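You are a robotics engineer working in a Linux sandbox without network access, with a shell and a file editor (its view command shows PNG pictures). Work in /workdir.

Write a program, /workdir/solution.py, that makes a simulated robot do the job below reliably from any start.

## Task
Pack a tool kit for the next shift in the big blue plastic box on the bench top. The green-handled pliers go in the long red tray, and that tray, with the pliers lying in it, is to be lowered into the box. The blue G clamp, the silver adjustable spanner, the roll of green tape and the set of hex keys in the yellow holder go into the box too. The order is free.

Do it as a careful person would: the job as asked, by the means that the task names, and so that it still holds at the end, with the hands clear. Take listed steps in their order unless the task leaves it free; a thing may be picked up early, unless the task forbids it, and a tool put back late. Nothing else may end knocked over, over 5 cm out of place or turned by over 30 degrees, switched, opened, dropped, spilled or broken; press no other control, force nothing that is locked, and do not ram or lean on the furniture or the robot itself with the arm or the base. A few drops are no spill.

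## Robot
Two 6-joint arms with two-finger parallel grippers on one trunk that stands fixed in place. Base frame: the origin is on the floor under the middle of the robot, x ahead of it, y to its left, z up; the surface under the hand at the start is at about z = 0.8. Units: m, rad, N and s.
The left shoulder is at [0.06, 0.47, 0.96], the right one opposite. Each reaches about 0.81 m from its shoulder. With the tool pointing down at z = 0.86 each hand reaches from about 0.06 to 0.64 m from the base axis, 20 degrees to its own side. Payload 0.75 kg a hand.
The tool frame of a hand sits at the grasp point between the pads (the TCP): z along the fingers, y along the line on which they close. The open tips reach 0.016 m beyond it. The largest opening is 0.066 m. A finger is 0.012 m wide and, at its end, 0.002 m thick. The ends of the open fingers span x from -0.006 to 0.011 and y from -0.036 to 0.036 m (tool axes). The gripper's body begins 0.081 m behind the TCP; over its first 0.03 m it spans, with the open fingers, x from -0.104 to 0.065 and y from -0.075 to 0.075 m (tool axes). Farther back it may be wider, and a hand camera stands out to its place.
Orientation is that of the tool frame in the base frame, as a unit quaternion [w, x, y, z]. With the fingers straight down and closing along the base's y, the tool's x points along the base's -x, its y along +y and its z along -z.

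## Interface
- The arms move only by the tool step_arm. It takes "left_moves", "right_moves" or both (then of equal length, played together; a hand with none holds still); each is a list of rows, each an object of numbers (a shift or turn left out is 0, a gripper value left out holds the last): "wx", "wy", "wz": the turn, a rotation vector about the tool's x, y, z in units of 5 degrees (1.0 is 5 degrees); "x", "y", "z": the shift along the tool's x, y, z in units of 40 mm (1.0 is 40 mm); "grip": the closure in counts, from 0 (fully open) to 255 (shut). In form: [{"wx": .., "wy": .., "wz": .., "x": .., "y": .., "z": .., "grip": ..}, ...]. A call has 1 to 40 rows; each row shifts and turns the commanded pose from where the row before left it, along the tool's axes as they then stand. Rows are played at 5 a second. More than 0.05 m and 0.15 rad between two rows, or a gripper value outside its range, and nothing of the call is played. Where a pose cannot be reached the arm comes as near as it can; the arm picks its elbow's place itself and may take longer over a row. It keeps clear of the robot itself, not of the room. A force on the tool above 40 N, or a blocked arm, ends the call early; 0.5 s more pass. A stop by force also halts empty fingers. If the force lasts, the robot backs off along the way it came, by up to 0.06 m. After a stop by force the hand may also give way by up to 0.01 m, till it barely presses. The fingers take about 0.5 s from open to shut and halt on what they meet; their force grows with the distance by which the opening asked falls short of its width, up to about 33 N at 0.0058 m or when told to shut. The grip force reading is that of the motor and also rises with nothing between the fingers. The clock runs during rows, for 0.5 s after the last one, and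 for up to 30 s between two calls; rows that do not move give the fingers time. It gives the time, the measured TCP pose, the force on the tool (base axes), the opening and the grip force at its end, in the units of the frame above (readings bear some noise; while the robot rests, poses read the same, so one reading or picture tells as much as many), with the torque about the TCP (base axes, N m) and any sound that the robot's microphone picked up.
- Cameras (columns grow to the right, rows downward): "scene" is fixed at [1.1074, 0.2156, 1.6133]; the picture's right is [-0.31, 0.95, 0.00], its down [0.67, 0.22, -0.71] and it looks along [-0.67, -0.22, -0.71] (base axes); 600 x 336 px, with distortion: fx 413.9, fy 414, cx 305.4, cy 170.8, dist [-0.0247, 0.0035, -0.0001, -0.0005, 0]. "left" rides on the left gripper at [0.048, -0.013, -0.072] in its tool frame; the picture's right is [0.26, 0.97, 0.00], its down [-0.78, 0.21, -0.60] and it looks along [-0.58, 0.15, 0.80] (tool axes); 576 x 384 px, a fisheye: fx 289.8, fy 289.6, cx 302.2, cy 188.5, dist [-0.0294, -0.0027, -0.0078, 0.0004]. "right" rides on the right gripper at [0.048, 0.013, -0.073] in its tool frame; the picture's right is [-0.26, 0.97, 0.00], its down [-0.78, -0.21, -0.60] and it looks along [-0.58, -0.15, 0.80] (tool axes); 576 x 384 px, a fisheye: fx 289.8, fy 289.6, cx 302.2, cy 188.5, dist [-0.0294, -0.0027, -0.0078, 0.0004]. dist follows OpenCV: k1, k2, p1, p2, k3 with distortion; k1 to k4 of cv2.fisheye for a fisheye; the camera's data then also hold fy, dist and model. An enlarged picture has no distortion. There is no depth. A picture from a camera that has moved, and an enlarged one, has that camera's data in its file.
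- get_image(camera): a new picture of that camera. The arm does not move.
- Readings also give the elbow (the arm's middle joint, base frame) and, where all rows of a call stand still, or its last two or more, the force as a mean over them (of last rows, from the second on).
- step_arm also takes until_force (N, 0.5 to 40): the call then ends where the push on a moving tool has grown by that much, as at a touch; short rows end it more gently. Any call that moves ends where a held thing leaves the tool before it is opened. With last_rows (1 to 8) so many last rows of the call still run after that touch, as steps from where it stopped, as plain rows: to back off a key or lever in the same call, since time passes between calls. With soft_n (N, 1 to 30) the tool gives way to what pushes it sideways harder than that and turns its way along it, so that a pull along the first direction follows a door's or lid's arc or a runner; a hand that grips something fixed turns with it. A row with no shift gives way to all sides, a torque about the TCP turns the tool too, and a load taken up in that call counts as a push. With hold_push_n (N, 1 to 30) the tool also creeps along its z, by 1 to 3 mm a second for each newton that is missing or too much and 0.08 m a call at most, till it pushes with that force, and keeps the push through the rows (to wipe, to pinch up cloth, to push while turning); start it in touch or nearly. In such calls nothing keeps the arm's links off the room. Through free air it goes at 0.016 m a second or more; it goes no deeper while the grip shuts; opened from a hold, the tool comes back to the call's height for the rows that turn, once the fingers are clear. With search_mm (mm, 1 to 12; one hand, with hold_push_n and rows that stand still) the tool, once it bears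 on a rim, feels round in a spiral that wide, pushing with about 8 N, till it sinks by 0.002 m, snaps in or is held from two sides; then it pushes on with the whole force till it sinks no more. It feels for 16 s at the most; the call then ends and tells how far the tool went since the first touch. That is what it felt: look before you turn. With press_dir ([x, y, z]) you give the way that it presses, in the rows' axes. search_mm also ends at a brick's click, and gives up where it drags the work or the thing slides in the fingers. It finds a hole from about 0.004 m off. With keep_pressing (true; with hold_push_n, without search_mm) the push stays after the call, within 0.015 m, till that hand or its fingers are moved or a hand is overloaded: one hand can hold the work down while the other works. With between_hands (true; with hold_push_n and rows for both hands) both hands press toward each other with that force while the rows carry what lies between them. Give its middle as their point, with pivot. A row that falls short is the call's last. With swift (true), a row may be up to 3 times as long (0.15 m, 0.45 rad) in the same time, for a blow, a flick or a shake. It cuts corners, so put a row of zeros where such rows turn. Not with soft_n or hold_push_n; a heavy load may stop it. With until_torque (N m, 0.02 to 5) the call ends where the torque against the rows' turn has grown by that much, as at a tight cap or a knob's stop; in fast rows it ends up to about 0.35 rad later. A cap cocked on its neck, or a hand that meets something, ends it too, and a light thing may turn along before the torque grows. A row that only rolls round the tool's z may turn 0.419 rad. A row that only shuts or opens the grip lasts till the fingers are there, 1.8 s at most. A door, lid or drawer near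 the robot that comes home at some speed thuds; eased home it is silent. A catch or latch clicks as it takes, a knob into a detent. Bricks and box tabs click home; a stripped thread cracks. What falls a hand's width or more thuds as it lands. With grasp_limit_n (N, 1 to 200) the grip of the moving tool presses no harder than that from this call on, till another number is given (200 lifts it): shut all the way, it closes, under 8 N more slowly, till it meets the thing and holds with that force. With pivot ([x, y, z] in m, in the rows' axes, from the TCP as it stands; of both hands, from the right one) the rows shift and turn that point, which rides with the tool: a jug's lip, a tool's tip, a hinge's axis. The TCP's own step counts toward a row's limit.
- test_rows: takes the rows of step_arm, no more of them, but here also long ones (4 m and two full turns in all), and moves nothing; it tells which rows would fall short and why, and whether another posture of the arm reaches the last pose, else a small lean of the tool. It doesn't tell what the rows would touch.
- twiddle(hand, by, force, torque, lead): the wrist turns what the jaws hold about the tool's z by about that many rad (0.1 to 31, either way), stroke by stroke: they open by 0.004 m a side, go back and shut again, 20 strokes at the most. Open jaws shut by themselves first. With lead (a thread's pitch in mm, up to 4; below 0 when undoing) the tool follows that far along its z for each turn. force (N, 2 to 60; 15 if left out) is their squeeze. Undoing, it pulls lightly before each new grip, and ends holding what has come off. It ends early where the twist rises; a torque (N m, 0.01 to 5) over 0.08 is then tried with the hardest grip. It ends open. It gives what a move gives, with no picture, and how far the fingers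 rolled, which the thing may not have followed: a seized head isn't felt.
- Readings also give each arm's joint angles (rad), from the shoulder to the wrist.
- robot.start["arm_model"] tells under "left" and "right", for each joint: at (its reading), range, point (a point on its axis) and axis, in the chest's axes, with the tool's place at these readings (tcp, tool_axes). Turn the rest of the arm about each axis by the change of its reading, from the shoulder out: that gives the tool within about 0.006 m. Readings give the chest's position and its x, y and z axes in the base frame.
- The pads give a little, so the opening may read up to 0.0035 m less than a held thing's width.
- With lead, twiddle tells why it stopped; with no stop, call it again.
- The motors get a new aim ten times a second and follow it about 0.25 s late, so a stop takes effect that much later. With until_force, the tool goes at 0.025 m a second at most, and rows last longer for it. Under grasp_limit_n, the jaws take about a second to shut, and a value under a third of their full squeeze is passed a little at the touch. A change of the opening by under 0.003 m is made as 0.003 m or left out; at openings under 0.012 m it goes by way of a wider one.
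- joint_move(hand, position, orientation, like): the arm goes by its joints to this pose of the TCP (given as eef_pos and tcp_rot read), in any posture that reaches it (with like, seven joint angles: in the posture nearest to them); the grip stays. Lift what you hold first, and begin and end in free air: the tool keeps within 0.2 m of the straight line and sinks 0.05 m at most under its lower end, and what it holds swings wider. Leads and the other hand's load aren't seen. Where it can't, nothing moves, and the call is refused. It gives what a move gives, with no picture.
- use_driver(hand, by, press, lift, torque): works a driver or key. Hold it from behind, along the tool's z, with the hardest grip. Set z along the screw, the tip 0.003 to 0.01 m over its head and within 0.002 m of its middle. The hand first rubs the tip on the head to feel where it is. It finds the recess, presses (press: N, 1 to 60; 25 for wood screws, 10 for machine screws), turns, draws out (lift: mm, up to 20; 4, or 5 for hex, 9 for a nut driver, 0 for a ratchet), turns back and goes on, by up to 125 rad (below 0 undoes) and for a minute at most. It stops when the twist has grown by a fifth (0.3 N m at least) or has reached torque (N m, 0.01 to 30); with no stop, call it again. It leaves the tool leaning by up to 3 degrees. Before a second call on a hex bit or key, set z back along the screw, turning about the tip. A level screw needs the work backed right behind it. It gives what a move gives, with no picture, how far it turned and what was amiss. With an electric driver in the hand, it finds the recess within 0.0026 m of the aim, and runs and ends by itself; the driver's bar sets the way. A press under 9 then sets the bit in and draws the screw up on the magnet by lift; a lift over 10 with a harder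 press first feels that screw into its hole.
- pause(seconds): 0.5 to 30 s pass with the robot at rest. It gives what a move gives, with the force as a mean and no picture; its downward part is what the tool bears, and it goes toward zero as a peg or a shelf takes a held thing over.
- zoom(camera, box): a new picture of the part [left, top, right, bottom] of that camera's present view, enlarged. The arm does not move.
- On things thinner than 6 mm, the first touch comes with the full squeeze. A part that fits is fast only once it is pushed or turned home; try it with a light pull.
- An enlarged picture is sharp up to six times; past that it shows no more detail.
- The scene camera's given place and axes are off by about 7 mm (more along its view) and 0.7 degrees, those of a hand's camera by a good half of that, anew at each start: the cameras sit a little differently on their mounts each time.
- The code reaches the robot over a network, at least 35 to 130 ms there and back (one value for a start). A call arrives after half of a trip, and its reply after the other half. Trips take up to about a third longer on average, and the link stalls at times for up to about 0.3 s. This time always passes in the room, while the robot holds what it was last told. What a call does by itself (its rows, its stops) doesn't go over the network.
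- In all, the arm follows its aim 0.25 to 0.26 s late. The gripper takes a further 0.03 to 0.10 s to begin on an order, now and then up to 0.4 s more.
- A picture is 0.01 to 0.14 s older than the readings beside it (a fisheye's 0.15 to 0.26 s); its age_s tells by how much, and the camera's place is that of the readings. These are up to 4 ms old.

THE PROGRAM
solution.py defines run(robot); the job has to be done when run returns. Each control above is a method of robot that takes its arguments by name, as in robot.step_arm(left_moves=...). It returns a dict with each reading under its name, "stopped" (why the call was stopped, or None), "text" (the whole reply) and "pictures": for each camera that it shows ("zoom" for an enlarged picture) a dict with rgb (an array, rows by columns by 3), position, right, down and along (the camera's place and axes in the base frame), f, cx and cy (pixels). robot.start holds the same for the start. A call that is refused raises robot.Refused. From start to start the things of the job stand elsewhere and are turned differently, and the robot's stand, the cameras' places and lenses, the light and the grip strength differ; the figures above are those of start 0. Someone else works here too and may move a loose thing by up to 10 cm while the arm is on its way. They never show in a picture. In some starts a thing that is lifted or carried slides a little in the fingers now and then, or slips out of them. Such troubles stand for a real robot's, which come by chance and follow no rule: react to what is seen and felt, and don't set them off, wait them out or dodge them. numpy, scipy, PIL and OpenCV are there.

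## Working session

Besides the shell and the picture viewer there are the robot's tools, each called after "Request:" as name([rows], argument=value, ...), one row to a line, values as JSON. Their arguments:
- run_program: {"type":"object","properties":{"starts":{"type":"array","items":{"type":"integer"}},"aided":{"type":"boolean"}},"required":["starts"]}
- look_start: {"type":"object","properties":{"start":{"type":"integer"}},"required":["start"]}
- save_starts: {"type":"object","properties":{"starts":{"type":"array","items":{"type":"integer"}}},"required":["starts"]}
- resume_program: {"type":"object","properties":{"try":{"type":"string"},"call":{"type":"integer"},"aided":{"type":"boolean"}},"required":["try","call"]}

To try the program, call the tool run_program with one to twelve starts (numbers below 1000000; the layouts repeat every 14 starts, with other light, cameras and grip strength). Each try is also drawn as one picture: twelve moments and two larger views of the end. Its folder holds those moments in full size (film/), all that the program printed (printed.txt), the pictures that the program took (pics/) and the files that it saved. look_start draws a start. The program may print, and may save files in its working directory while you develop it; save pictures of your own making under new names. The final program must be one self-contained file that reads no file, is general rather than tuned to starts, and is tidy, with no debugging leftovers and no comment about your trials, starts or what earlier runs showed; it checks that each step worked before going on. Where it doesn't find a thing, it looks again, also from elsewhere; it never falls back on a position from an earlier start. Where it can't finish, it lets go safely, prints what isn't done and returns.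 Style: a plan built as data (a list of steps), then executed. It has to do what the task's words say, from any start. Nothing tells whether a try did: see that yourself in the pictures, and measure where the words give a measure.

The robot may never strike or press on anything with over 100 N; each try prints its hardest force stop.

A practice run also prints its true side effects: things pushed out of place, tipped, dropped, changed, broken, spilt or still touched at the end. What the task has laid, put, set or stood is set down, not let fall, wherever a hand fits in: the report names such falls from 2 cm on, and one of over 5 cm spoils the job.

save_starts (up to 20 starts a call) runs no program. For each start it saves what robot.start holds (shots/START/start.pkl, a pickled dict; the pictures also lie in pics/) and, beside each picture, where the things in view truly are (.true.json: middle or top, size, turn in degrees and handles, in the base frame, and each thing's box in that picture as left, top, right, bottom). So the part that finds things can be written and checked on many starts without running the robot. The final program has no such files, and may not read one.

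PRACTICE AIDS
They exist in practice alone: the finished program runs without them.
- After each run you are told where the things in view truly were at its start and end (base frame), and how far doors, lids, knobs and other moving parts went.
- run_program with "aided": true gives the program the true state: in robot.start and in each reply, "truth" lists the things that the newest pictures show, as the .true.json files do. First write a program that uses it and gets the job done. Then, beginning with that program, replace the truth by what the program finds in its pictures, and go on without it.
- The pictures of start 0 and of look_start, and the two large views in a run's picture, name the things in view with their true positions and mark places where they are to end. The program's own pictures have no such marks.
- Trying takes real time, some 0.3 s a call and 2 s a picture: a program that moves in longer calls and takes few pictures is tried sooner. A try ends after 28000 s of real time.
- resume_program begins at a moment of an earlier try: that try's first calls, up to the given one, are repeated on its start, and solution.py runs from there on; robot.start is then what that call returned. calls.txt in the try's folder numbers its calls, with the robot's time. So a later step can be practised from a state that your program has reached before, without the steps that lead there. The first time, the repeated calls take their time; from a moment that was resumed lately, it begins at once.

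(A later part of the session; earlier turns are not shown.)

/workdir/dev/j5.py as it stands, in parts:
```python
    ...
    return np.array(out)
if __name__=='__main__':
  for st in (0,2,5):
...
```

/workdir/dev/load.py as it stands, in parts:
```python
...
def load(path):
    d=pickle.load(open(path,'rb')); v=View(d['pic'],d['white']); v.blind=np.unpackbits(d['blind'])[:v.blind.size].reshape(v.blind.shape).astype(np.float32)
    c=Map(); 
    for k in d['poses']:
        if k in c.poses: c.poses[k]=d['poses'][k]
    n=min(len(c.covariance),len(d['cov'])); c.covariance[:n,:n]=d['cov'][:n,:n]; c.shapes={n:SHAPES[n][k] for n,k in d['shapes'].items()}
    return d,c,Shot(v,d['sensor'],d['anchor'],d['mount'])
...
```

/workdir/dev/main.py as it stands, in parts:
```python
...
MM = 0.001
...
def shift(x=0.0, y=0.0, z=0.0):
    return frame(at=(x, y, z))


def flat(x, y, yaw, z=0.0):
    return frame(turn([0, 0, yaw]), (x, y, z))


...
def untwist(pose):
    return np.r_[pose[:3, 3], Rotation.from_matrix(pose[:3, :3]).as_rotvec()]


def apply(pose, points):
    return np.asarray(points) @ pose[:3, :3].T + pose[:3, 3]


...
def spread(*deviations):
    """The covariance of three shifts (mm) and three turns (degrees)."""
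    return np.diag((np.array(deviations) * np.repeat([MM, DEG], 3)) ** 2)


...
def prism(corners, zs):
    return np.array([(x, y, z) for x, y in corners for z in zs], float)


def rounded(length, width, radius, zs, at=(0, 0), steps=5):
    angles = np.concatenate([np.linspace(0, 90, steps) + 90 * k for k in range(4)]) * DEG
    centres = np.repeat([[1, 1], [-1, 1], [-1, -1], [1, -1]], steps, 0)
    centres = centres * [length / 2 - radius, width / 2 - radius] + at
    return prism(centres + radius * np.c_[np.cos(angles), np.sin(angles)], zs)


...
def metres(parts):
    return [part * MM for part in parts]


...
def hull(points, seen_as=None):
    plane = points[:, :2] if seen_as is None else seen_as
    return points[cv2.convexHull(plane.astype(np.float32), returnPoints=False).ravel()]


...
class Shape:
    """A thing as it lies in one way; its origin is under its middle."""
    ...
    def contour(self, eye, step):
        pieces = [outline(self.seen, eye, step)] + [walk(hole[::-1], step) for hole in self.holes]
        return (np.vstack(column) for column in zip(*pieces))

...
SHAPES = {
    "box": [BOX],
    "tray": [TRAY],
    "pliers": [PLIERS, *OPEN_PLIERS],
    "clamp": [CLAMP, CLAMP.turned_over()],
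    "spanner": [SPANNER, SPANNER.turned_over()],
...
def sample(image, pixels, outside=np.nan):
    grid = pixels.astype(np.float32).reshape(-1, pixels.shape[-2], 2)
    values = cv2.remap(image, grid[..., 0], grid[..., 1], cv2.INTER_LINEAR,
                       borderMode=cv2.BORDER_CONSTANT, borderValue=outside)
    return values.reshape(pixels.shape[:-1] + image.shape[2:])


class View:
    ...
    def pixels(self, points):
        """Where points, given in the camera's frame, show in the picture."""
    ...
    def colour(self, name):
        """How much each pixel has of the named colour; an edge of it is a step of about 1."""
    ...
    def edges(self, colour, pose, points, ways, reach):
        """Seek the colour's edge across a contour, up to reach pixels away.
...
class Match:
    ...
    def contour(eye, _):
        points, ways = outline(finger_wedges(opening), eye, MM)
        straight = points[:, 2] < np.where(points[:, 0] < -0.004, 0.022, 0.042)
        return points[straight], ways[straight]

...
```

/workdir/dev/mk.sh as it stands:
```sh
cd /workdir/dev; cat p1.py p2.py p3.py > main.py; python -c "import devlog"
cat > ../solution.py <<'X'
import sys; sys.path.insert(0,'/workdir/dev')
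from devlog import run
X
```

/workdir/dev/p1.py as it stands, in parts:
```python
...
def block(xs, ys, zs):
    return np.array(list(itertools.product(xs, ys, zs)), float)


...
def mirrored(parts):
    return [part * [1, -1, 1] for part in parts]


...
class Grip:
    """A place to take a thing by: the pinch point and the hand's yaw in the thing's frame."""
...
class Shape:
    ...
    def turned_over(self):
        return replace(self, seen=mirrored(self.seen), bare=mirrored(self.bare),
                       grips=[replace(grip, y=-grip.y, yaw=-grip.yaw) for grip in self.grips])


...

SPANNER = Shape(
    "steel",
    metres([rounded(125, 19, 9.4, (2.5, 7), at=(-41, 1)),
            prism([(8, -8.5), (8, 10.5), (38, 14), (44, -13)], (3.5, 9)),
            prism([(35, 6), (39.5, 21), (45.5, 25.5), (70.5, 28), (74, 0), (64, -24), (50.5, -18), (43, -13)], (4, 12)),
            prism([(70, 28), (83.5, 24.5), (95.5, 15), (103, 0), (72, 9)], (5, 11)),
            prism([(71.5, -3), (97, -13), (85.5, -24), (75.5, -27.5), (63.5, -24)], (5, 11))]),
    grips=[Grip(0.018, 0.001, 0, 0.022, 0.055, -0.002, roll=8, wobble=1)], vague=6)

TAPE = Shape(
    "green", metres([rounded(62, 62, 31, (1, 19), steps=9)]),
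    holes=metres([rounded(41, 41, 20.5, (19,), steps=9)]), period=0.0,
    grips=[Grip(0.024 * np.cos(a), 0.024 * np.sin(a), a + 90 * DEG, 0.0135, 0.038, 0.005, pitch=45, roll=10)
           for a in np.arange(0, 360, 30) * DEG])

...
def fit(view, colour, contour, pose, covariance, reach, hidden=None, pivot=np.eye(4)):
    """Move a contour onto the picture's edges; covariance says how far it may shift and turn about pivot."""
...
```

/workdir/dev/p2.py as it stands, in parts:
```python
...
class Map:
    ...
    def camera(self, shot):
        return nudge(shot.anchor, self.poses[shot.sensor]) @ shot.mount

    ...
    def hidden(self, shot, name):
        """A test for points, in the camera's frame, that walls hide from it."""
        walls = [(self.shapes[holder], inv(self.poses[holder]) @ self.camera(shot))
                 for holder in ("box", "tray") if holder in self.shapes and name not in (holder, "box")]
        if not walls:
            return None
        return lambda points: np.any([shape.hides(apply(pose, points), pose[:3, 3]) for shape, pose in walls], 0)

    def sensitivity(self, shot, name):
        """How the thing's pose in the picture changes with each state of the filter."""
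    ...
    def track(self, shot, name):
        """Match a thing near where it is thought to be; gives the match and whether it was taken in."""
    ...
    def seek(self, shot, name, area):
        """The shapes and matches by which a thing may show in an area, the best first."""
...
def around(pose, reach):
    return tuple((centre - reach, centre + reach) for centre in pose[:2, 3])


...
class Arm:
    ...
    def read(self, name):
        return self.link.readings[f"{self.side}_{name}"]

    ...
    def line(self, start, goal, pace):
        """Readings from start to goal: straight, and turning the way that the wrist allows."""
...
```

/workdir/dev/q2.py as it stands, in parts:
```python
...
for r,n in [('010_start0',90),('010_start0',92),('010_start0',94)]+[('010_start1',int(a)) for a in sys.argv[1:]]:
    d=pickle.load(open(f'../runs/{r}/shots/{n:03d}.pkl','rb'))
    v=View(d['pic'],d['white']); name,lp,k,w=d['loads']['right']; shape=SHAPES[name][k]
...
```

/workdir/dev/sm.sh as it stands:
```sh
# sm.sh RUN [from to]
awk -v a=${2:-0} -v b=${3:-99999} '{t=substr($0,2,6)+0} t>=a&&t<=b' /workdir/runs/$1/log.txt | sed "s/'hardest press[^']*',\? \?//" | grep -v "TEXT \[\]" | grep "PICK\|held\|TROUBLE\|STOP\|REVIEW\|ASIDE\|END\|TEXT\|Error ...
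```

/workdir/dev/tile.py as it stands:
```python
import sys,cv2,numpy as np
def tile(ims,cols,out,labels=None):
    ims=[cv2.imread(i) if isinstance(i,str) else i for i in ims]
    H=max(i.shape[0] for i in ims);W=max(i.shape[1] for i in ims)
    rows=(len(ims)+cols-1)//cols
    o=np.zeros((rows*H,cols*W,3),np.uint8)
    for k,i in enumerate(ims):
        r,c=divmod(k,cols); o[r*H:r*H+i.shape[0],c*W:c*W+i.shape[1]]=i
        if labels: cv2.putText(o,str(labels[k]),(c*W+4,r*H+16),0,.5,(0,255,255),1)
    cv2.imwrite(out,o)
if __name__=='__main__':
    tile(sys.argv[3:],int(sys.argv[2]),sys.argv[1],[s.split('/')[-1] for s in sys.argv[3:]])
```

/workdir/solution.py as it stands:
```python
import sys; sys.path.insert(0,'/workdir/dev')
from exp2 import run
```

```bash
cd /workdir/dev && grep -h "spanner\|held" ../runs/014_start7/log.txt | awk '{t=substr($0,2,6)+0} t>225&&t<330' | cut -c1-140 | head -14;  grep -h "spanner" ../runs/013_start7/log.txt | awk '{t=substr($0,2,6)+0} t>400&&t<505' | cut -c1-150
```

```text
[ 232.8]   v36 right track spanner 0.69/0.88 FAIL (550.3 -351.1 800.0 | 0.0 -0.0 yaw -15.1) err [ 2.3 -4.1 -0. ] yaw 0.9
[ 240.9]   v37 held 1.00/0.24 in hand (12.1 39.1 -19.9 | -2.5 -3.2 yaw 178.6) world (328.9 -288.9 799.4 | -2.8 -3.0 yaw -166.1)
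[ 244.5]   v38 held 1.00/0.24 in hand (13.5 39.2 -19.4 | -4.4 -3.8 yaw 178.3) world (328.2 -289.9 839.0 | -4.6 -3.9 yaw -166.1)
[ 254.6]   v39 held 1.00/0.24 in hand (14.0 39.1 -19.7 | -4.5 -4.3 yaw 178.2) world (330.5 -289.4 840.7 | -4.7 -4.0 yaw -166.3)
[ 264.6]   v40 held 1.00/0.24 in hand (14.1 39.1 -19.8 | -4.5 -4.4 yaw 178.2) world (331.1 -289.2 842.0 | -4.8 -4.0 yaw -166.2)
[ 274.7]   v41 held 1.00/0.24 in hand (13.9 39.1 -19.9 | -4.3 -4.4 yaw 178.2) world (331.4 -289.3 842.8 | -4.6 -3.8 yaw -166.2)
[ 285.9]   v42 held 1.00/0.25 in hand (13.8 39.1 -19.8 | -4.5 -4.6 yaw 178.2) world (330.2 -287.4 838.9 | -4.8 -4.7 yaw -166.1)
[ 297.0]   v43 held 1.00/0.25 in hand (13.8 39.1 -19.9 | -4.4 -4.6 yaw 178.2) world (328.3 -288.8 835.9 | -4.3 -4.9 yaw -166.5)
[ 308.2]   v44 held 1.00/0.25 in hand (13.7 39.1 -19.9 | -4.4 -4.6 yaw 178.3) world (329.6 -289.4 838.1 | -4.5 -4.8 yaw -166.5)
[ 312.1]   v45 held 1.00/0.25 in hand (13.7 39.1 -20.0 | -4.4 -4.5 yaw 178.3) world (327.4 -290.3 936.5 | -4.5 -5.4 yaw -166.4)
[ 315.9]   v46 held 1.00/0.25 in hand (13.7 39.1 -20.1 | -4.1 -4.6 yaw 178.3) world (327.9 -287.8 835.3 | -4.5 -5.1 yaw -166.4)
[ 319.8]   v47 held 1.00/0.25 in hand (13.6 39.1 -20.1 | -4.2 -4.5 yaw 178.3) world (329.6 -290.0 933.3 | -4.5 -5.0 yaw -166.7)
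[ 323.6]   v48 held 1.00/0.25 in hand (13.7 39.0 -20.1 | -4.1 -4.7 yaw 178.3) world (328.8 -291.5 836.6 | -3.9 -5.5 yaw -166.1)
[ 402.5] FIND spanner cpu 149
[ 410.3]   v48 right track spanner 0.75/1.00 ok (550.2 -350.0 800.0 | 0.1 -0.1 yaw -14.4) err [ 2.2 -3.  -0. ] yaw 1.6
[ 410.3] CHOSE spanner 3 (0.0 108.0 5.0 | 0.0 0.0 yaw 0.0) L 545
[ 410.3] PICK spanner right cost 0.39 hand (15.6 1.0 15.9 | 0.0 -25.0 yaw 0.0) armerr [-3.6 -0.6 -0.5] [-3.4  2.2  6.6]
[ 421.1]   v49 scene track spanner 0.66/1.00 FAIL (551.9 -350.3 800.0 | 0.1 -0.1 yaw -15.3) err [ 3.9 -3.3 -0. ] yaw 0.7
[ 423.4]   v50 right track spanner 0.24/0.37 FAIL (551.9 -350.3 800.0 | 0.1 -0.1 yaw -15.3) err [ 3.9 -3.3 -0. ] yaw 0.7
[ 436.4]   v51 right track spanner 0.67/0.67 FAIL (551.7 -349.4 800.0 | 0.1 -0.1 yaw -15.7) err [ 3.7 -2.4 -0. ] yaw 0.3
[ 436.4]   v51 right seek spanner ['0.58/0.68@[ 549. -353.]', '0.54/0.78@[ 583. -364.]', '0.32/0.70@[ 564. -358.]']
[ 436.4] TROUBLE the spanner is no longer where it was
[ 442.1] FIND spanner cpu 160
[ 445.4]   v52 right track spanner 0.73/1.00 ok (554.2 -347.7 799.9 | 0.1 -0.1 yaw -16.0) err [ 6.2 -0.7 -0.1] yaw 0.0
[ 445.4] CHOSE spanner 3 (12.0 84.0 5.0 | 0.0 0.0 yaw -15.0) L 554
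[ 445.4] PICK spanner right cost 0.39 hand (15.6 1.0 15.9 | 0.0 -25.0 yaw 0.0) armerr [-4.1 -0.1 -1.2] [-2.9  6.2  7.5]
[ 454.5]   v53 scene track spanner 0.64/1.00 FAIL (553.5 -348.6 799.9 | 0.1 -0.1 yaw -16.2) err [ 5.5 -1.6 -0.1] yaw -0.2
[ 457.0]   v54 right track spanner 0.41/0.43 FAIL (553.5 -348.6 799.9 | 0.1 -0.1 yaw -16.2) err [ 5.5 -1.6 -0.1] yaw -0.2
[ 468.7]   v55 right track spanner 0.60/0.66 FAIL (553.2 -347.7 799.9 | 0.1 -0.1 yaw -16.5) err [ 5.2 -0.7 -0.1] yaw -0.5
[ 468.7]   v55 right seek spanner ['0.54/0.78@[ 584. -363.]', '0.52/0.68@[ 547. -354.]', '0.22/0.90@[ 614. -385.]']
[ 468.7] TROUBLE the spanner is no longer where it was
[ 474.1] FIND spanner cpu 168
[ 477.5]   v56 right track spanner 0.74/1.00 ok (555.1 -346.7 799.9 | 0.1 -0.1 yaw -16.5) err [ 7.1  0.3 -0.1] yaw -0.5
[ 477.5] CHOSE spanner 3 (12.0 108.0 5.0 | 0.0 0.0 yaw 0.0) L 546
[ 477.5] PICK spanner right cost 0.39 hand (15.6 1.0 15.9 | 0.0 -25.0 yaw 0.0) armerr [-4.4  0.  -1.5] [-3.4  8.5  8.8]
[ 488.2]   v57 scene track spanner 0.66/1.00 FAIL (553.6 -347.5 799.9 | 0.1 -0.0 yaw -16.5) err [ 5.6 -0.5 -0.1] yaw -0.5
[ 490.9]   v58 right track spanner 0.36/0.36 FAIL (553.5 -347.5 799.9 | 0.1 -0.0 yaw -16.5) err [ 5.5 -0.5 -0.1] yaw -0.5
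[ 503.8]   v59 right track spanner 0.64/0.65 FAIL (553.2 -346.8 799.9 | 0.1 -0.0 yaw -16.8) err [ 5.2  0.2 -0.1] yaw -0.8
[ 503.8]   v59 right seek spanner ['0.65/0.65@[ 549. -348.]', '0.56/0.70@[ 568. -357.]', '0.41/0.67@[ 568. -318.]']
[ 503.8] TROUBLE the spanner is no longer where it was
```

```bash
cd /workdir/dev && grep -h "held\|spanner" ../runs/014_start7/log.txt | awk '{t=substr($0,2,6)+0} t>335&&t<400' | cut -c1-100 | head -8; cat > q4.py <<'E'
from load import *
ims=[]
for r,n in (('013_start7',50),('013_start7',51),('013_start7',52),('014_start7',52),('014_start7',53),('014_start7',54)):
    im=cv2.imread(f'../runs/{r}/ov/{n:03d}.jpg'); ims.append(im)
tile(ims,2,'t.png')
E
python q4.py
```

```text
[ 339.0] FIND spanner cpu 53
[ 342.7]   v50 right track spanner 0.78/1.00 ok (552.5 -349.9 799.9 | 0.0 -0.0 yaw -14.6) err [ 4.5 
[ 342.7] PICK spanner right cost 0.03 hand (21.0 1.0 14.0 | 0.0 0.0 yaw 0.0) armerr [-3.5 -1.4  0.4]
[ 347.2]   v51 scene track spanner 0.72/1.00 ok (552.5 -351.0 800.0 | 0.0 -0.1 yaw -14.9) err [ 4.5 
[ 348.8]   v52 right track spanner 0.78/0.76 ok (552.6 -351.1 800.0 | 0.0 -0.1 yaw -15.0) err [ 4.6 
[ 359.6]   v53 right track spanner 0.69/0.72 FAIL (552.6 -351.1 799.9 | 0.0 -0.1 yaw -15.0) err [ 4.
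[ 359.6]   v53 right seek spanner ['0.88/0.72@[ 553. -351.]', '0.86/0.72@[ 554. -351.]', '0.59/0.73@
[ 359.6]   v53 adopt spanner (553.6 -351.0 800.0 | 0.0 -0.0 yaw -15.5) err [ 5.6 -4.  -0. ] yaw 0.5
```

View /workdir/dev/t.png

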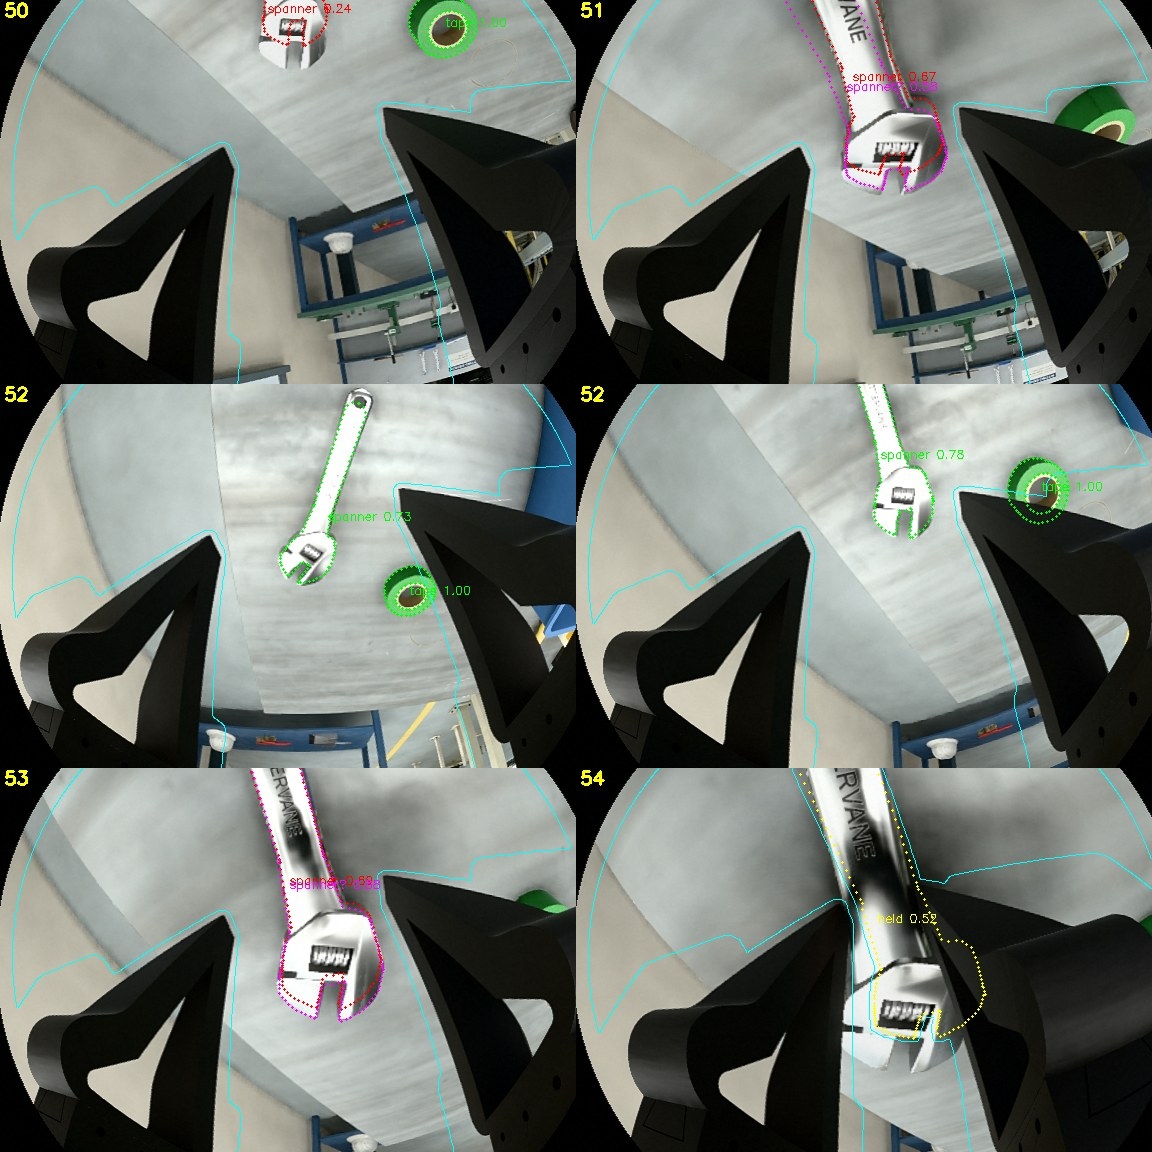

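```bash
cd /workdir/dev && grep -h "clamp" ../runs/013_start7/log.txt | awk '{t=substr($0,2,6)+0} (t>278&&t<370)||(t>1300&&t<1445)' | grep -v CHOSE | sed 's/armerr.*//' | cut -c1-140
```

```text
[ 279.1] TROUBLE the clamp slipped out of the fingers
[ 282.4] FIND clamp cpu 120
[ 290.9]   v37 left track clamp 0.33/1.00 FAIL (328.4 41.0 805.0 | 0.0 0.0 yaw -90.2) err [-53.6   2.    1. ] yaw 3.8
[ 290.9]   v37 left seek clamp ['0.87/1.00@[382.  38.]', '0.86/1.00@[381.  38.]', '0.78/1.00@[376. -12.]']
[ 290.9]   v37 adopt clamp (379.9 39.2 804.8 | -0.1 -0.0 yaw -95.8) err [-2.1  0.2  0.8] yaw -1.8
[ 290.9] PICK clamp left cost 1.24 hand (9.0 39.0 20.5 | 0.0 -38.0 yaw 0.0) 
[ 303.9]   v38 scene track clamp 0.94/1.00 ok (380.6 38.8 804.6 | -0.2 -0.1 yaw -94.6) err [-1.4 -0.2  0.6] yaw -0.6
[ 306.4]   v39 left track clamp 0.96/0.33 ok (380.4 38.9 804.6 | -0.3 -0.1 yaw -94.2) err [-1.6 -0.1  0.6] yaw -0.2
[ 316.6]   v40 left track clamp 0.82/0.49 ok (379.5 38.1 804.6 | -0.3 -0.0 yaw -94.2) err [-2.5 -0.9  0.6] yaw -0.2
[ 324.8] TROUBLE the clamp slipped out of the fingers
[ 328.9] FIND clamp cpu 131
[ 333.1]   v41 left track clamp 0.96/0.87 ok (379.0 42.4 805.0 | -0.0 -0.0 yaw -97.0) err [-2.   0.4  1. ] yaw 0.0
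[ 333.1] PICK clamp left cost 2.86 hand (9.3 42.3 25.0 | -13.6 -38.4 yaw -5.5) 
[ 346.2]   v42 scene track clamp 0.96/1.00 ok (378.7 41.6 804.6 | -0.1 -0.0 yaw -96.3) err [-2.3 -0.4  0.6] yaw 0.7
[ 348.7]   v43 left track clamp 0.91/0.45 ok (378.7 41.7 804.6 | -0.2 -0.0 yaw -96.1) err [-2.3 -0.3  0.6] yaw 0.9
[ 360.7]   v44 left track clamp 0.88/0.59 ok (377.6 41.2 804.6 | -0.4 0.0 yaw -96.3) err [-3.4 -0.8  0.6] yaw 0.7
[1301.6]   v169 scene track clamp 0.94/0.96 ok (451.1 -38.7 804.7 | -0.5 0.1 yaw -18.7) err [-3.9 -1.7  0.7] yaw -0.7
[1305.9] FIND clamp cpu 466
[1314.1]   v171 right track clamp 0.92/0.93 ok (451.0 -36.6 804.7 | -0.6 0.1 yaw -19.6) err [-4.   0.4  0.7] yaw -1.6
[1314.1] PICK clamp left cost 4.15 hand (10.7 43.9 27.6 | -21.4 -32.9 yaw -7.0) 
[1328.7]   v172 scene track clamp 0.94/0.96 ok (451.3 -39.4 804.6 | -0.7 0.0 yaw -18.7) err [-3.7 -2.4  0.6] yaw -0.7
[1330.2]   v173 left track clamp 0.97/0.49 FAIL (451.3 -39.4 804.6 | -0.7 0.0 yaw -18.7) err [-3.7 -2.4  0.6] yaw -0.7
[1342.3]   v174 left track clamp 0.18/0.62 FAIL (451.3 -39.4 804.6 | -0.7 0.0 yaw -18.7) err [-3.7 -2.4  0.6] yaw -0.7
[1342.3]   v174 left seek clamp ['0.62/0.59@[464. -34.]', '0.57/0.56@[463. -34.]', '0.37/0.52@[531. -21.]']
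[1342.3] TROUBLE the clamp is no longer where it was
[1348.0] FIND clamp cpu 474
[1357.4]   v175 right track clamp 0.92/0.76 ok (451.2 -38.9 804.6 | -0.7 0.0 yaw -18.0) err [-3.8 -1.9  0.6] yaw -0.0
[1357.4] PICK clamp left cost 4.22 hand (10.7 43.9 27.6 | -21.4 -32.9 yaw -7.0) 
[1371.7]   v176 scene track clamp 0.94/0.96 ok (450.9 -39.3 804.6 | -0.8 0.0 yaw -18.2) err [-4.1 -2.3  0.6] yaw -0.2
[1373.2]   v177 left track clamp 0.95/0.49 ok (450.6 -39.1 804.5 | -0.8 0.0 yaw -18.8) err [-4.4 -2.1  0.5] yaw -0.8
[1385.3]   v178 left track clamp 0.97/0.55 ok (445.3 -41.9 804.5 | -0.9 0.0 yaw -21.0) err [-9.7 -4.9  0.5] yaw -3.0
[1393.4] TROUBLE the fingers missed the clamp
[1397.7] FIND clamp cpu 480
[1408.7]   v179 right track clamp 0.94/0.84 ok (445.5 -40.3 804.5 | -0.9 0.0 yaw -20.9) err [-7.5  0.7  8.5] yaw 0.1
[1408.7] PICK clamp left cost 3.17 hand (12.1 43.9 28.1 | -22.4 -25.7 yaw -5.4) 
[1422.9]   v180 scene track clamp 0.89/0.93 ok (448.1 -43.3 804.4 | -1.0 -0.0 yaw -20.5) err [-4.9 -2.3  8.4] yaw 0.5
[1424.5]   v181 left track clamp 0.99/0.64 ok (447.9 -43.6 804.4 | -1.2 -0.0 yaw -20.1) err [-5.1 -2.6  8.4] yaw 0.9
[1436.5]   v182 left track clamp 0.94/0.58 ok (447.9 -43.3 804.3 | -1.4 -0.1 yaw -20.8) err [-5.1 -2.3  8.3] yaw 0.2
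[1444.1] TROUBLE the fingers missed the clamp
```

```bash
cd /workdir/dev && cat > q5.py <<'E'
from load import *
import sys
def rect(shot,pose,z=.011,k=4.0):
    xs=np.arange(-115,115,1/k)*MM; ys=np.arange(38,-38,-1/k)*MM
    g=np.stack([*np.meshgrid(xs,ys),np.full((len(ys),len(xs)),z)],-1)
    im=sample(np.ascontiguousarray(shot.view.picture['rgb'][...,::-1]),shot.view.pixels(apply(pose,g)),0)
    return im
def deco(im,shape,k=4.0):
    for part in shape.seen+shape.holes:
        p=hull(part); cv2.polylines(im,[np.c_[(p[:,0]*1000+115)*k,(38-p[:,1]*1000)*k].astype(np.int32)],True,(0,0,255),1)
    for x in range(-110,111,10): cv2.line(im,(int((x+115)*k),0),(int((x+115)*k),10 if x%50 else 20),(0,255,255))
    return im
if __name__=='__main__':
    ims=[]
    for r,n in (('014_start7',53),('014_start7',50),('013_start2',96),('013_start2',94)):
        d,c,shot=load(f'../runs/{r}/shots/{n:03d}.pkl')
        res=c.seek(shot,'spanner',around(c.poses['spanner'],.03)); s,m=res[0]; print(r,n,shot.sensor,SHAPES['spanner'].index(s),m.support,m.in_view)
        ims.append(deco(rect(shot,m.pose),s))
    cv2.imwrite('t.png',np.vstack(ims))
E
python q5.py
```

```text
014_start7 53 right 0 0.8834586466165414 0.7150537634408602
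014_start7 50 right 0 0.8432432432432433 1.0
013_start2 96 right 0 0.8528301886792453 0.7162162162162162
013_start2 94 scene 1 0.3548387096774194 1.0
```

View /workdir/dev/t.png

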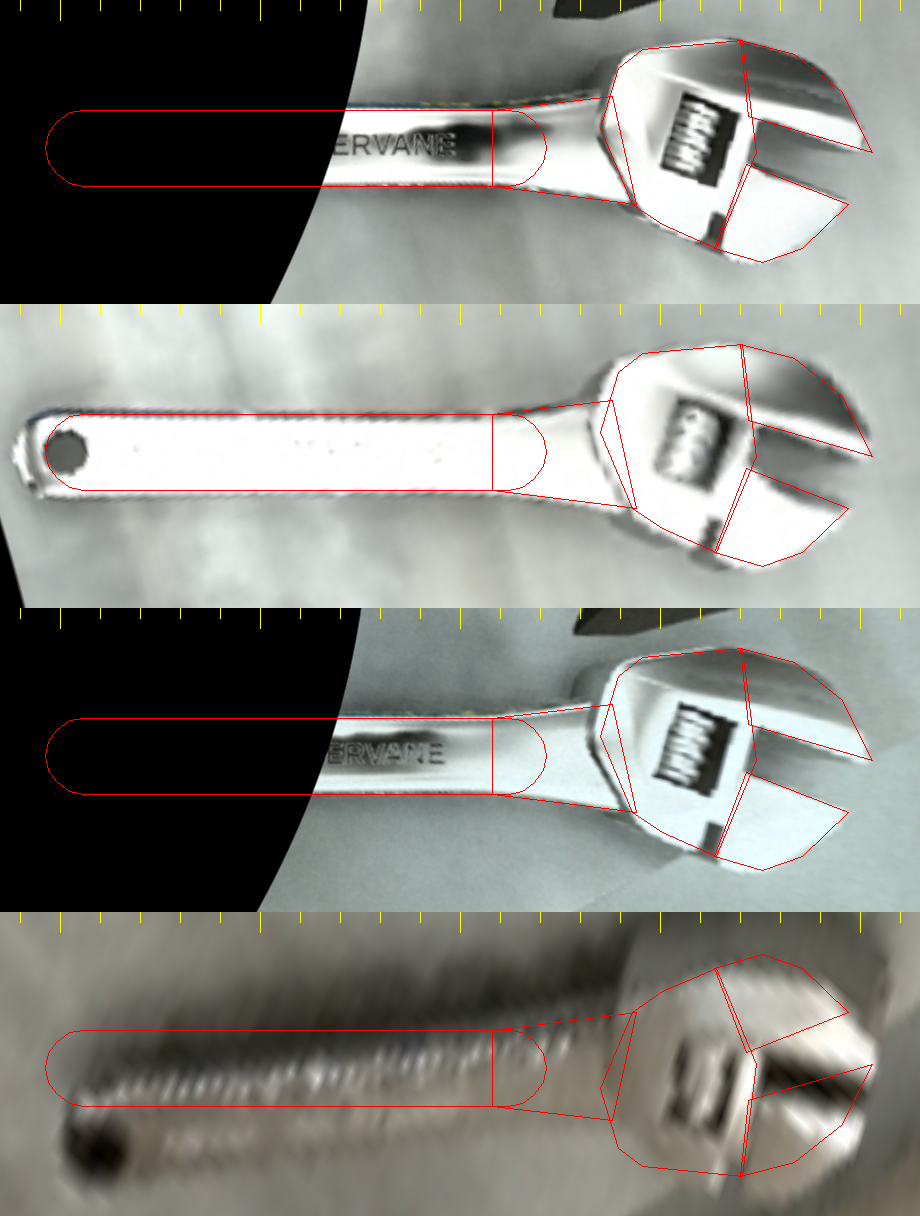

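```bash
cd /workdir/dev && cat > q6.py <<'E'
from q5 import *
import os
items=[]
for f in sorted(glob.glob('../runs/0*/shots/*.pkl')):
    try: d=pickle.load(open(f,'rb'))
    except Exception: continue
    if d['sensor']=='scene' or 'spanner' not in d.get('truth',{}) or 'spanner' not in d['shapes'] or d['loads']: continue
    t=d['truth']['spanner']
    if t['tilt']>4 or t['centre'][2]>.809: continue
    try: d,c,shot=load(f)
    except Exception as e: continue
    P=inv(c.camera(shot))@c.poses['spanner']
    if norm(P[:3,3])>.34 or norm(c.poses['spanner'][:2,3]-t['centre'][:2])>.015: continue
    uv=shot.view.pixels(apply(P,[(-.1,0,0),(0,0,0),(.1,0,0)]))
    vis=sample(shot.view.blind,uv[None])[0]<.5
    if vis.sum()>=2: items.append((f,vis.tolist(),round(norm(P[:3,3]),3)))
print(len(items),t); pickle.dump(items,open('spn.pkl','wb'))
import collections; print(collections.Counter(i[0].split('/')[2] for i in items))
E
python q6.py
```

```text
126 {'name': 'adjustable spanner', 'centre': [0.526, -0.341, 0.808], 'size': [0.208, 0.056, 0.015], 'yaw': -13.0, 'tilt': 0, 'foot_top_z': [0.8, 0.815], 'handles': [[0.49, -0.331, 0.805]]}
Counter({'009_start1': 27, '013_start7': 19, '010_start0': 13, '006_start0': 11, '012_start2': 10, '014_start0': 10, '013_start2': 9, '014_start7': 9, '009_start0': 7, '010_start1': 4, '012_start7': 4, '008_start0': 3})
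```

```bash
cd /workdir/dev && cat > q7.py <<'E'
from q5 import *
items=pickle.load(open('spn.pkl','rb'))[::2]
NEW=replace(SPANNER,holes=metres([rounded(10.5,10.5,5.25,(7,),at=(-91.5,1)),prism([(64,-8.7),(69.6,10.2),(55,14.6),(49.2,-4.2)],(12,))]))
def best(c,shot,shape,starts):
    pose=inv(c.camera(shot))@c.poses['spanner']; J=c.sensitivity(shot,'spanner'); cov=J@c.covariance@J.T+spread(4.5,4.5,2,1,1,3)
    doubt=np.sqrt(np.diag(cov)); reach=2.5*(doubt[:3].max()+doubt[3:].max()*shape.radius)*shot.view.f/norm(pose[:3,3])
    ms=[fit(shot.view,'steel',shape.contour,pose@shift(x=dx),cov,min(reach,r),c.hidden(shot,'spanner')) for dx,r in starts]
    return max(ms,key=lambda m:m.support),pose
if __name__=='__main__':
  acc={}; rows=[]
  for f,vis,dist in items:
    d,c,shot=load(f); flip=d['shapes']['spanner']
    if flip: continue
    a,P=best(c,shot,SPANNER,[(0,99)]); b,_=best(c,shot,NEW,[(0,99)]); e,_=best(c,shot,NEW,[(0,99),(0,8),(.006,8),(-.006,8),(.012,8),(-.012,8)])
    rows.append((dist,a.support,b.support,e.support,*(untwist(inv(P)@e.pose)[:3]*1000),*(untwist(inv(a.pose)@e.pose)[:3]*1000)))
    if e.support>.7:
        for z in (.007,.012):
            im=rect(shot,e.pose,z).astype(np.float32).mean(2); m=im>0
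            g=np.hypot(cv2.Sobel(cv2.GaussianBlur(im,(0,0),1.5),cv2.CV_32F,1,0),cv2.Sobel(cv2.GaussianBlur(im,(0,0),1.5),cv2.CV_32F,0,1))*cv2.erode(m.astype(np.uint8),np.ones((15,15)))
            A=acc.setdefault(z,[0,0,0]); A[0]=A[0]+im; A[1]=A[1]+g; A[2]=A[2]+m
  rows=np.array(sorted(rows)); print(rows[::2]); print(rows.mean(0))
  out=[]
  for z,A in acc.items():
    for k in (0,1):
        im=cv2.cvtColor(cv2.normalize(A[k]/np.maximum(A[2],1),None,0,255,cv2.NORM_MINMAX).astype(np.uint8),cv2.COLOR_GRAY2BGR); out.append(deco(im,NEW) if k else im)
  cv2.imwrite('t.png',np.vstack(out))
E
python q7.py
```

```text
[[  0.11   0.46   0.62   0.62  21.58  -9.46 -11.94  -9.17   2.85  10.08]
 [  0.12   0.72   0.69   0.88   7.04   2.08  -2.2   -1.92  -0.13   0.29]
 [  0.13   0.87   0.86   0.86  -4.81   0.58   1.78   0.23   0.26   2.88]
 [  0.14   0.73   0.8    0.8   -1.08   0.07   5.9   -7.83   0.4    0.48]
 [  0.14   0.87   0.86   0.86   3.49   0.07   7.19   1.    -0.12   1.93]
 [  0.14   0.92   0.89   0.89   3.48   0.73   1.6    0.4   -0.11   1.68]
 [  0.14   0.86   0.84   0.84   2.74   0.02   4.07   0.43  -0.15   1.73]
 [  0.24   0.86   0.88   0.89   1.28  -2.06  -2.99  -0.09  -0.01  -0.52]
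 [  0.25   0.9    0.9    0.9   -7.8   -1.15   2.07  -9.3   -0.15   2.51]
 [  0.25   0.92   0.87   0.92  -3.63   0.47   0.21  -1.16  -0.57   5.95]
 [  0.25   0.91   0.82   0.91  -7.39  -1.87   1.15 -12.43  -0.17   0.12]
 [  0.26   0.9    0.83   0.83   0.01   0.06   1.66  -0.1   -0.06   0.42]
 [  0.27   0.61   0.65   0.81  -0.2    7.51  -4.31   1.75  -0.01  12.59]
 [  0.28   0.79   0.82   0.82   7.82  11.22  -7.71  -2.53  -0.25   1.68]
 [  0.28   0.75   0.8    0.8    5.39  12.07  -8.04  -4.94  -0.87   6.15]
 [  0.28   0.8    0.8    0.8   -2.58  -0.22   1.85   0.28   0.23   2.2 ]
 [  0.29   0.78   0.76   0.76 -11.6  -11.06  -6.49  -0.58  -0.01   0.09]
 [  0.29   0.8    0.79   0.79  -3.05   0.15  -3.09   0.23  -0.2    1.83]
 [  0.29   0.8    0.8    0.82  -1.36   1.31  -0.64   0.36   0.15   1.57]
 [  0.29   0.81   0.79   0.8   -5.33   5.18  -3.53   0.05   0.31   2.17]
 [  0.29   0.7    0.8    0.8   -1.96   6.78  -8.69  -5.57   0.22   0.08]
 [  0.3    0.66   0.54   0.85   0.16   3.06  -1.98  -0.55   0.33   1.08]
 [  0.32   0.57   0.57   0.62   1.34  -0.64  -8.36  -1.4    0.35   0.34]
 [  0.32   0.61   0.63   0.74  -0.55   4.68   0.04 -10.65  -7.35  18.25]
 [  0.32   0.6    0.62   0.67  20.08   3.87 -20.01   1.42   8.    17.51]
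 [  0.32   0.67   0.64   0.71  -0.19   3.49   0.76  -6.17  -6.81  15.46]
 [  0.32   0.71   0.69   0.77  -6.91  -1.58  -3.95 -14.94  -6.37  17.27]
 [  0.32   0.69   0.69   0.74  -1.19   0.66  -7.85  -5.78  -4.49  11.69]
 [  0.32   0.66   0.54   0.72  13.59   6.51 -17.49 -17.79  11.53  22.19]]
[ 0.25  0.77  0.76  0.81  0.16  1.61 -3.21 -3.04 -0.24  5.52]
```

View /workdir/dev/t.png

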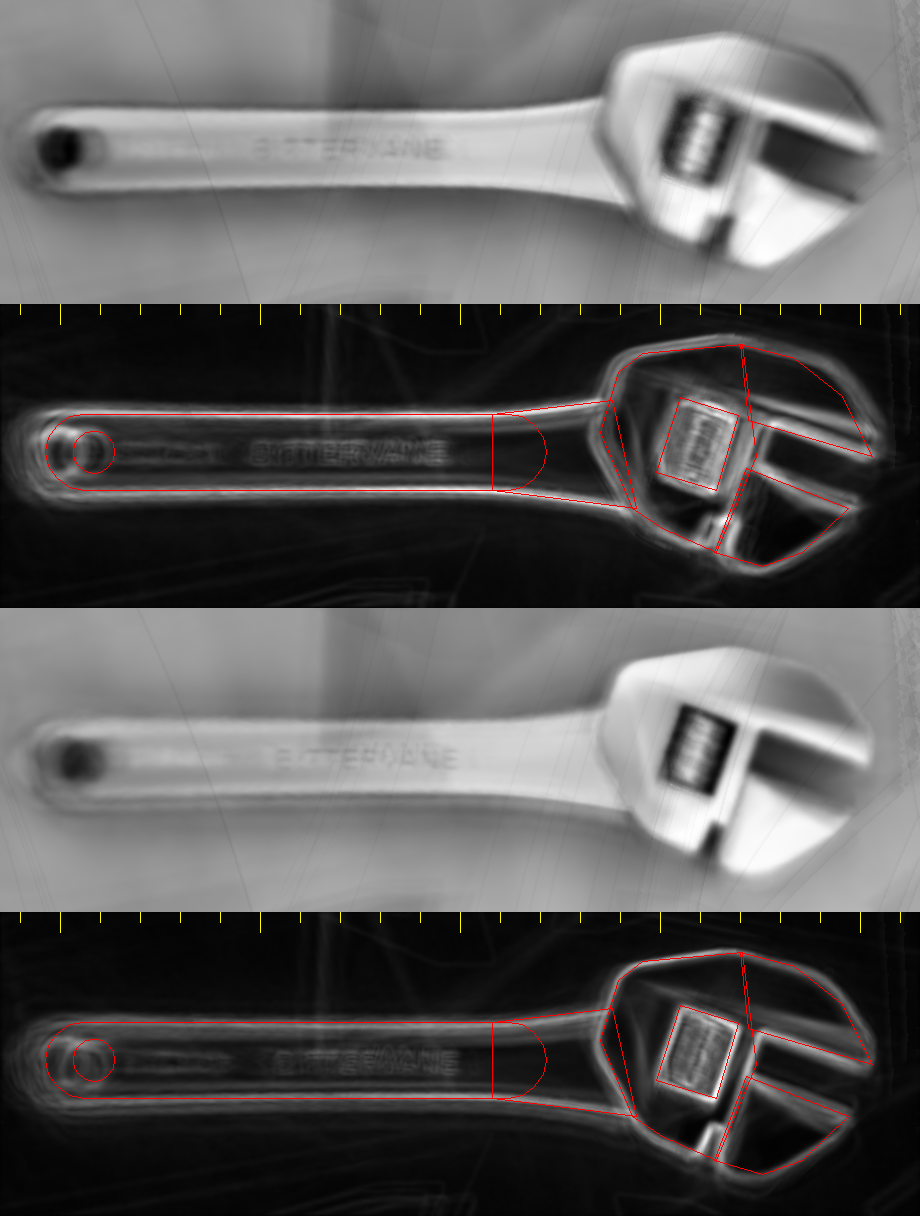

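```bash
cd /workdir/dev && cat > q8.py <<'E'
from q5 import *
items=pickle.load(open('spn.pkl','rb'))
def make(p):
    L=21.5-p['end']
    return Shape('steel',metres([
        prism([(8,1-p['w0']/2),(8,1+p['w0']/2),(p['end']+9,1+p['w1']/2),(p['end']+3,1+p['w1']*.36),(p['end'],1+p['w1']*.14),(p['end'],1-p['w1']*.14),(p['end']+3,1-p['w1']*.36),(p['end']+9,1-p['w1']/2)],(p['hl'],p['hh'])),
        prism([(7,1-p['w0']/2),(7,1+p['w0']/2),(38,14),(44,-13)],(p['nl'],p['nh'])),
        prism([(35, 6), (39.5, 21), (45.5, 25.5), (70.5, 28), (74, 0), (64, -24), (50.5, -18), (43, -13)], (p['bl'], p['bh']))*[1,p['sy'],1],
        prism([(70, 28), (83.5, 24.5), (95.5, 15), (103, 0), (72, 9)], (p['jl'], p['jh']))*[1,p['sy'],1],
        prism([(71.5, -3), (97, -13), (85.5, -24), (75.5, -27.5), (63.5, -24)], (p['jl'], p['jh']))*[1,p['sy'],1]]),
        holes=metres([rounded(2*p['r'],2*p['r'],p['r'],(p['hh'],),at=(p['hole'],1)),prism([(64,-8.7),(69.6,10.2),(55,14.6),(49.2,-4.2)],(p['bh'],))+[p['wx'],0,0]]))
p=dict(end=-105,w0=19,w1=20,hl=4,hh=10,nl=4,nh=11,bl=3,bh=14.5,jl=4,jh=13,sy=1,r=5.25,hole=-95,wx=0)
step=dict(end=1.5,w0=.7,w1=.7,hl=1.5,hh=1.5,nl=1.5,nh=1.5,bl=2,bh=1,jl=2,jh=1.5,sy=.015,r=.6,hole=1.5,wx=.7)
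data=[]; S=make(p)
for f,vis,dist in items:
    d,c,shot=load(f)
    if d['shapes']['spanner'] or '009_start1' in f and len(data)%2: continue
    n=sum(c.track(shot,n)[1] for n in ('box','clamp','tape') if n in c.shapes)
    pose=inv(c.camera(shot))@c.poses['spanner']; J=c.sensitivity(shot,'spanner'); cov=J@c.covariance@J.T+spread(5,5,.5,.3,.3,3)
    ms=[fit(shot.view,'steel',S.contour,pose@shift(x=dx),cov,r) for dx,r in [(0,30),(0,8),(.006,8),(-.006,8),(.012,8),(-.012,8)]]
    m=max(ms,key=lambda m:m.support)
    if m.support>.72:
        shot.view.colour('steel'); shot.view.maps={'steel':shot.view.maps['steel']}
        prior=pose@flat(*untwist(inv(pose)@m.pose)[[0,1,5]])
        data.append((shot.view,prior,cov))
data=data[::max(1,len(data)//40)]
print(len(data),flush=True)
def score(p):
    S=make(p); t=[]
    for v,prior,cov in data:
        m=fit(v,'steel',S.contour,prior,cov,5); eye=inv(m.pose)[:3,3]
        pts,ways=S.contour(eye,.002); dd,found,iv,_=v.edges('steel',m.pose,pts,ways,3)
        e=untwist(inv(prior)@m.pose)
        t.append((found*np.exp(-.5*(dd/max(.8,.0005*v.f/norm(eye)))**2)).sum()/iv.sum()-.004*e@inv(cov)@e)
    return np.mean(t)
b=score(p); print(b)
for rnd in range(3):
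    for k in p:
        for sg in (1,-1):
            moved=False
            while True:
                q=dict(p); q[k]+=sg*step[k]; s=score(q)
                if s>b+.0005: p,b,moved=q,s,True
                else: break
            if moved: break
    print(round(b,3),{k:round(v,2) for k,v in p.items()},flush=True)
    if rnd==1: step={k:v/2 for k,v in step.items()}
E
timeout 560 python q8.py
```

```text
60
0.5638910666322606
0.707 {'end': -105, 'w0': 16.9, 'w1': 19.3, 'hl': 5.5, 'hh': 10, 'nl': 8.5, 'nh': 9.5, 'bl': 11, 'bh': 13.5, 'jl': 14, 'jh': 13, 'sy': 1, 'r': 5.25, 'hole': -95, 'wx': 0}
0.707 {'end': -105, 'w0': 16.9, 'w1': 19.3, 'hl': 5.5, 'hh': 10, 'nl': 8.5, 'nh': 9.5, 'bl': 11, 'bh': 13.5, 'jl': 14, 'jh': 13, 'sy': 1, 'r': 5.25, 'hole': -95, 'wx': 0}
0.712 {'end': -105, 'w0': 17.25, 'w1': 19.3, 'hl': 7.0, 'hh': 10, 'nl': 8.5, 'nh': 9.5, 'bl': 11, 'bh': 14.0, 'jl': 14, 'jh': 13.75, 'sy': 1, 'r': 5.55, 'hole': -95, 'wx': 0}
```

```bash
cd /workdir/dev && python - <<'E'
def sub(f,a,b,n=1):
    s=open(f).read(); assert s.count(a)>=1,(f,a); assert n!=1 or s.count(a)==1,(f,a,s.count(a)); open(f,'w').write(s.replace(a,b))
s=open('p1.py').read()
a=s.index('SPANNER = Shape('); b=s.index('TAPE = Shape(')
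s=s[:a]+'''SPANNER = Shape(
    "steel",
    metres([np.vstack([rounded(19.3, 19.3, 9.6, (7, 10), at=(-95.4, 1)), block((8,), (-7.6, 9.6), (7, 10))]),
            prism([(7, -7.6), (7, 9.6), (38, 14), (44, -13)], (8, 10)),
            prism([(35, 6), (39.5, 21), (45.5, 25.5), (70.5, 28), (74, 0), (64, -24), (50.5, -18), (43, -13)], (11, 14)),
            prism([(70, 28), (83.5, 24.5), (95.5, 15), (103, 0), (72, 9)], (13, 14)),
            prism([(71.5, -3), (97, -13), (85.5, -24), (75.5, -27.5), (63.5, -24)], (13, 14))]),
    bare=metres([block((45, 70), (-15, 22), (0, 11))]),
    holes=metres([rounded(11, 11, 5.5, (10,), at=(-95, 1)),
                  prism([(64, -8.7), (69.6, 10.2), (55, 14.6), (49.2, -4.2)], (14,))]),
    grips=[Grip(0.018, 0.001, 0, 0.024, 0.055, 0.0, roll=0, wobble=1),
           Grip(0.018, 0.001, 0, 0.024, 0.044, 0.0, 5.0, roll=16, wobble=1)], vague=3)

'''+s[b:]
open('p1.py','w').write(s)
sub('p1.py','''        return replace(self, seen=mirrored(self.seen), bare=mirrored(self.bare),
''','''        return replace(self, seen=mirrored(self.seen), bare=mirrored(self.bare),
                       holes=[hole[::-1] for hole in mirrored(self.holes)],
''')
E
sh mk.sh; cat > q9.py <<'E'
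from q5 import *
items=pickle.load(open('spn.pkl','rb'))
rows=[]
for f,vis,dist in items:
    d,c,shot=load(f); shape=c.shapes['spanner']; t=d['truth']['spanner']
    n=sum(c.track(shot,n)[1] for n in ('box','clamp','tape') if n in c.shapes)
    pose=inv(c.camera(shot))@c.poses['spanner']; J=c.sensitivity(shot,'spanner'); cov=J@c.covariance@J.T+spread(4.5,4.5,2,1,1,3)
    doubt=np.sqrt(np.diag(cov)); reach=2.5*(doubt[:3].max()+doubt[3:].max()*shape.radius)*shot.view.f/norm(pose[:3,3])
    ms=[fit(shot.view,'steel',shape.contour,pose@shift(x=dx,y=dy),cov,min(reach,r),c.hidden(shot,'spanner')) for dx,dy,r in [(0,0,99),(0,0,11),(.008,0,11),(-.008,0,11),(0,.006,11),(0,-.006,11)]]
    e=max(ms,key=lambda m:m.support); W=c.camera(shot)@e.pose
    rows.append((dist,n,d['shapes']['spanner'],ms[0].support,ms[1].support,e.support,*((W[:3,3]-[*t['centre'][:2],.8])*1000)))
rows=np.array(sorted(rows)); print(rows[::4]); print(rows.mean(0)); print([(rows[:,k]>.7).mean() for k in (3,4,5)])
near=rows[:,0]<.16; print(rows[near].mean(0),rows[near].std(0))
E
python q9.py
```

```text
[[  0.11   0.     0.     0.56   0.4    0.91   3.61  -7.13  -5.08]
 [  0.12   0.     0.     0.89   0.87   0.89  -0.5   -5.73   3.31]
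 [  0.13   0.     0.     0.93   0.93   0.93   3.47  -2.95   1.04]
 [  0.14   0.     0.     0.96   0.96   0.96  -4.93  -3.05  -2.63]
 [  0.14   1.     0.     0.95   0.95   0.95  -2.37  -1.29  -0.93]
 [  0.14   0.     0.     0.9    0.88   0.9    4.15   1.07   1.89]
 [  0.14   0.     0.     0.86   0.72   0.86  -0.43   7.1    2.73]
 [  0.19   2.     0.     0.32   0.75   0.75  -3.71  -0.98  -1.68]
 [  0.25   1.     0.     0.81   0.81   0.83   2.26   0.17  -0.05]
 [  0.25   1.     0.     0.85   0.85   0.86   4.08  -3.93  -0.02]
 [  0.25   0.     0.     0.88   0.87   0.88   1.81   4.2    6.52]
 [  0.25   0.     0.     0.89   0.9    0.91   7.61   1.89   4.6 ]
 [  0.26   0.     0.     0.92   0.92   0.93   2.57   1.3    5.45]
 [  0.27   1.     0.     0.82   0.83   0.84  -0.15   2.36  -0.62]
 [  0.28   2.     0.     0.79   0.79   0.79  -2.59  -1.25  -2.18]
 [  0.28   1.     0.     0.89   0.9    0.9    6.18  -4.17  -1.21]
 [  0.28   1.     0.     0.85   0.9    0.9   -0.33  -0.28   0.84]
 [  0.29   1.     0.     0.76   0.77   0.77   2.01   0.69  -2.61]
 [  0.29   0.     0.     0.82   0.83   0.84   6.77  -2.27   1.22]
 [  0.29   1.     0.     0.83   0.83   0.84   5.03  -0.58   0.76]
 [  0.29   2.     0.     0.88   0.9    0.91  -2.42  -0.47  -4.82]
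 [  0.3    2.     0.     0.93   0.93   0.93  -0.63   0.52  -5.6 ]
 [  0.3    2.     1.     0.5    0.5    0.52  -3.17  -2.47  -2.68]
 [  0.31   3.     0.     0.87   0.88   0.89  -2.62   0.43  -1.33]
 [  0.32   3.     0.     0.88   0.89   0.89  -3.32  -0.56  -2.02]
 [  0.32   0.     0.     0.84   0.87   0.87   7.6    1.17   0.26]
 [  0.32   1.     0.     0.86   0.86   0.86   7.76  -3.28  -2.1 ]
 [  0.32   0.     1.     0.65   0.65   0.65   8.72  -1.97 -18.89]
 [  0.32   0.     0.     0.83   0.87   0.87   3.79  -1.31  -3.43]
 [  0.33   3.     1.     0.5    0.43   0.5   -2.05  -2.35  -2.44]
 [  0.33   3.     0.     0.95   0.95   0.95   6.32  -1.14   0.31]
 [  0.33   3.     0.     0.84   0.85   0.85   8.52  -0.1   -0.42]]
[ 0.26  0.99  0.1   0.83  0.81  0.85  2.11 -0.42 -0.57]
[np.float64(0.8571428571428571), np.float64(0.8492063492063492), np.float64(0.9206349206349206)]
[ 0.13  0.14  0.04  0.87  0.81  0.91 -0.22 -0.17  3.13] [0.01 0.35 0.19 0.1  0.18 0.03 4.66 4.33 5.46]
```

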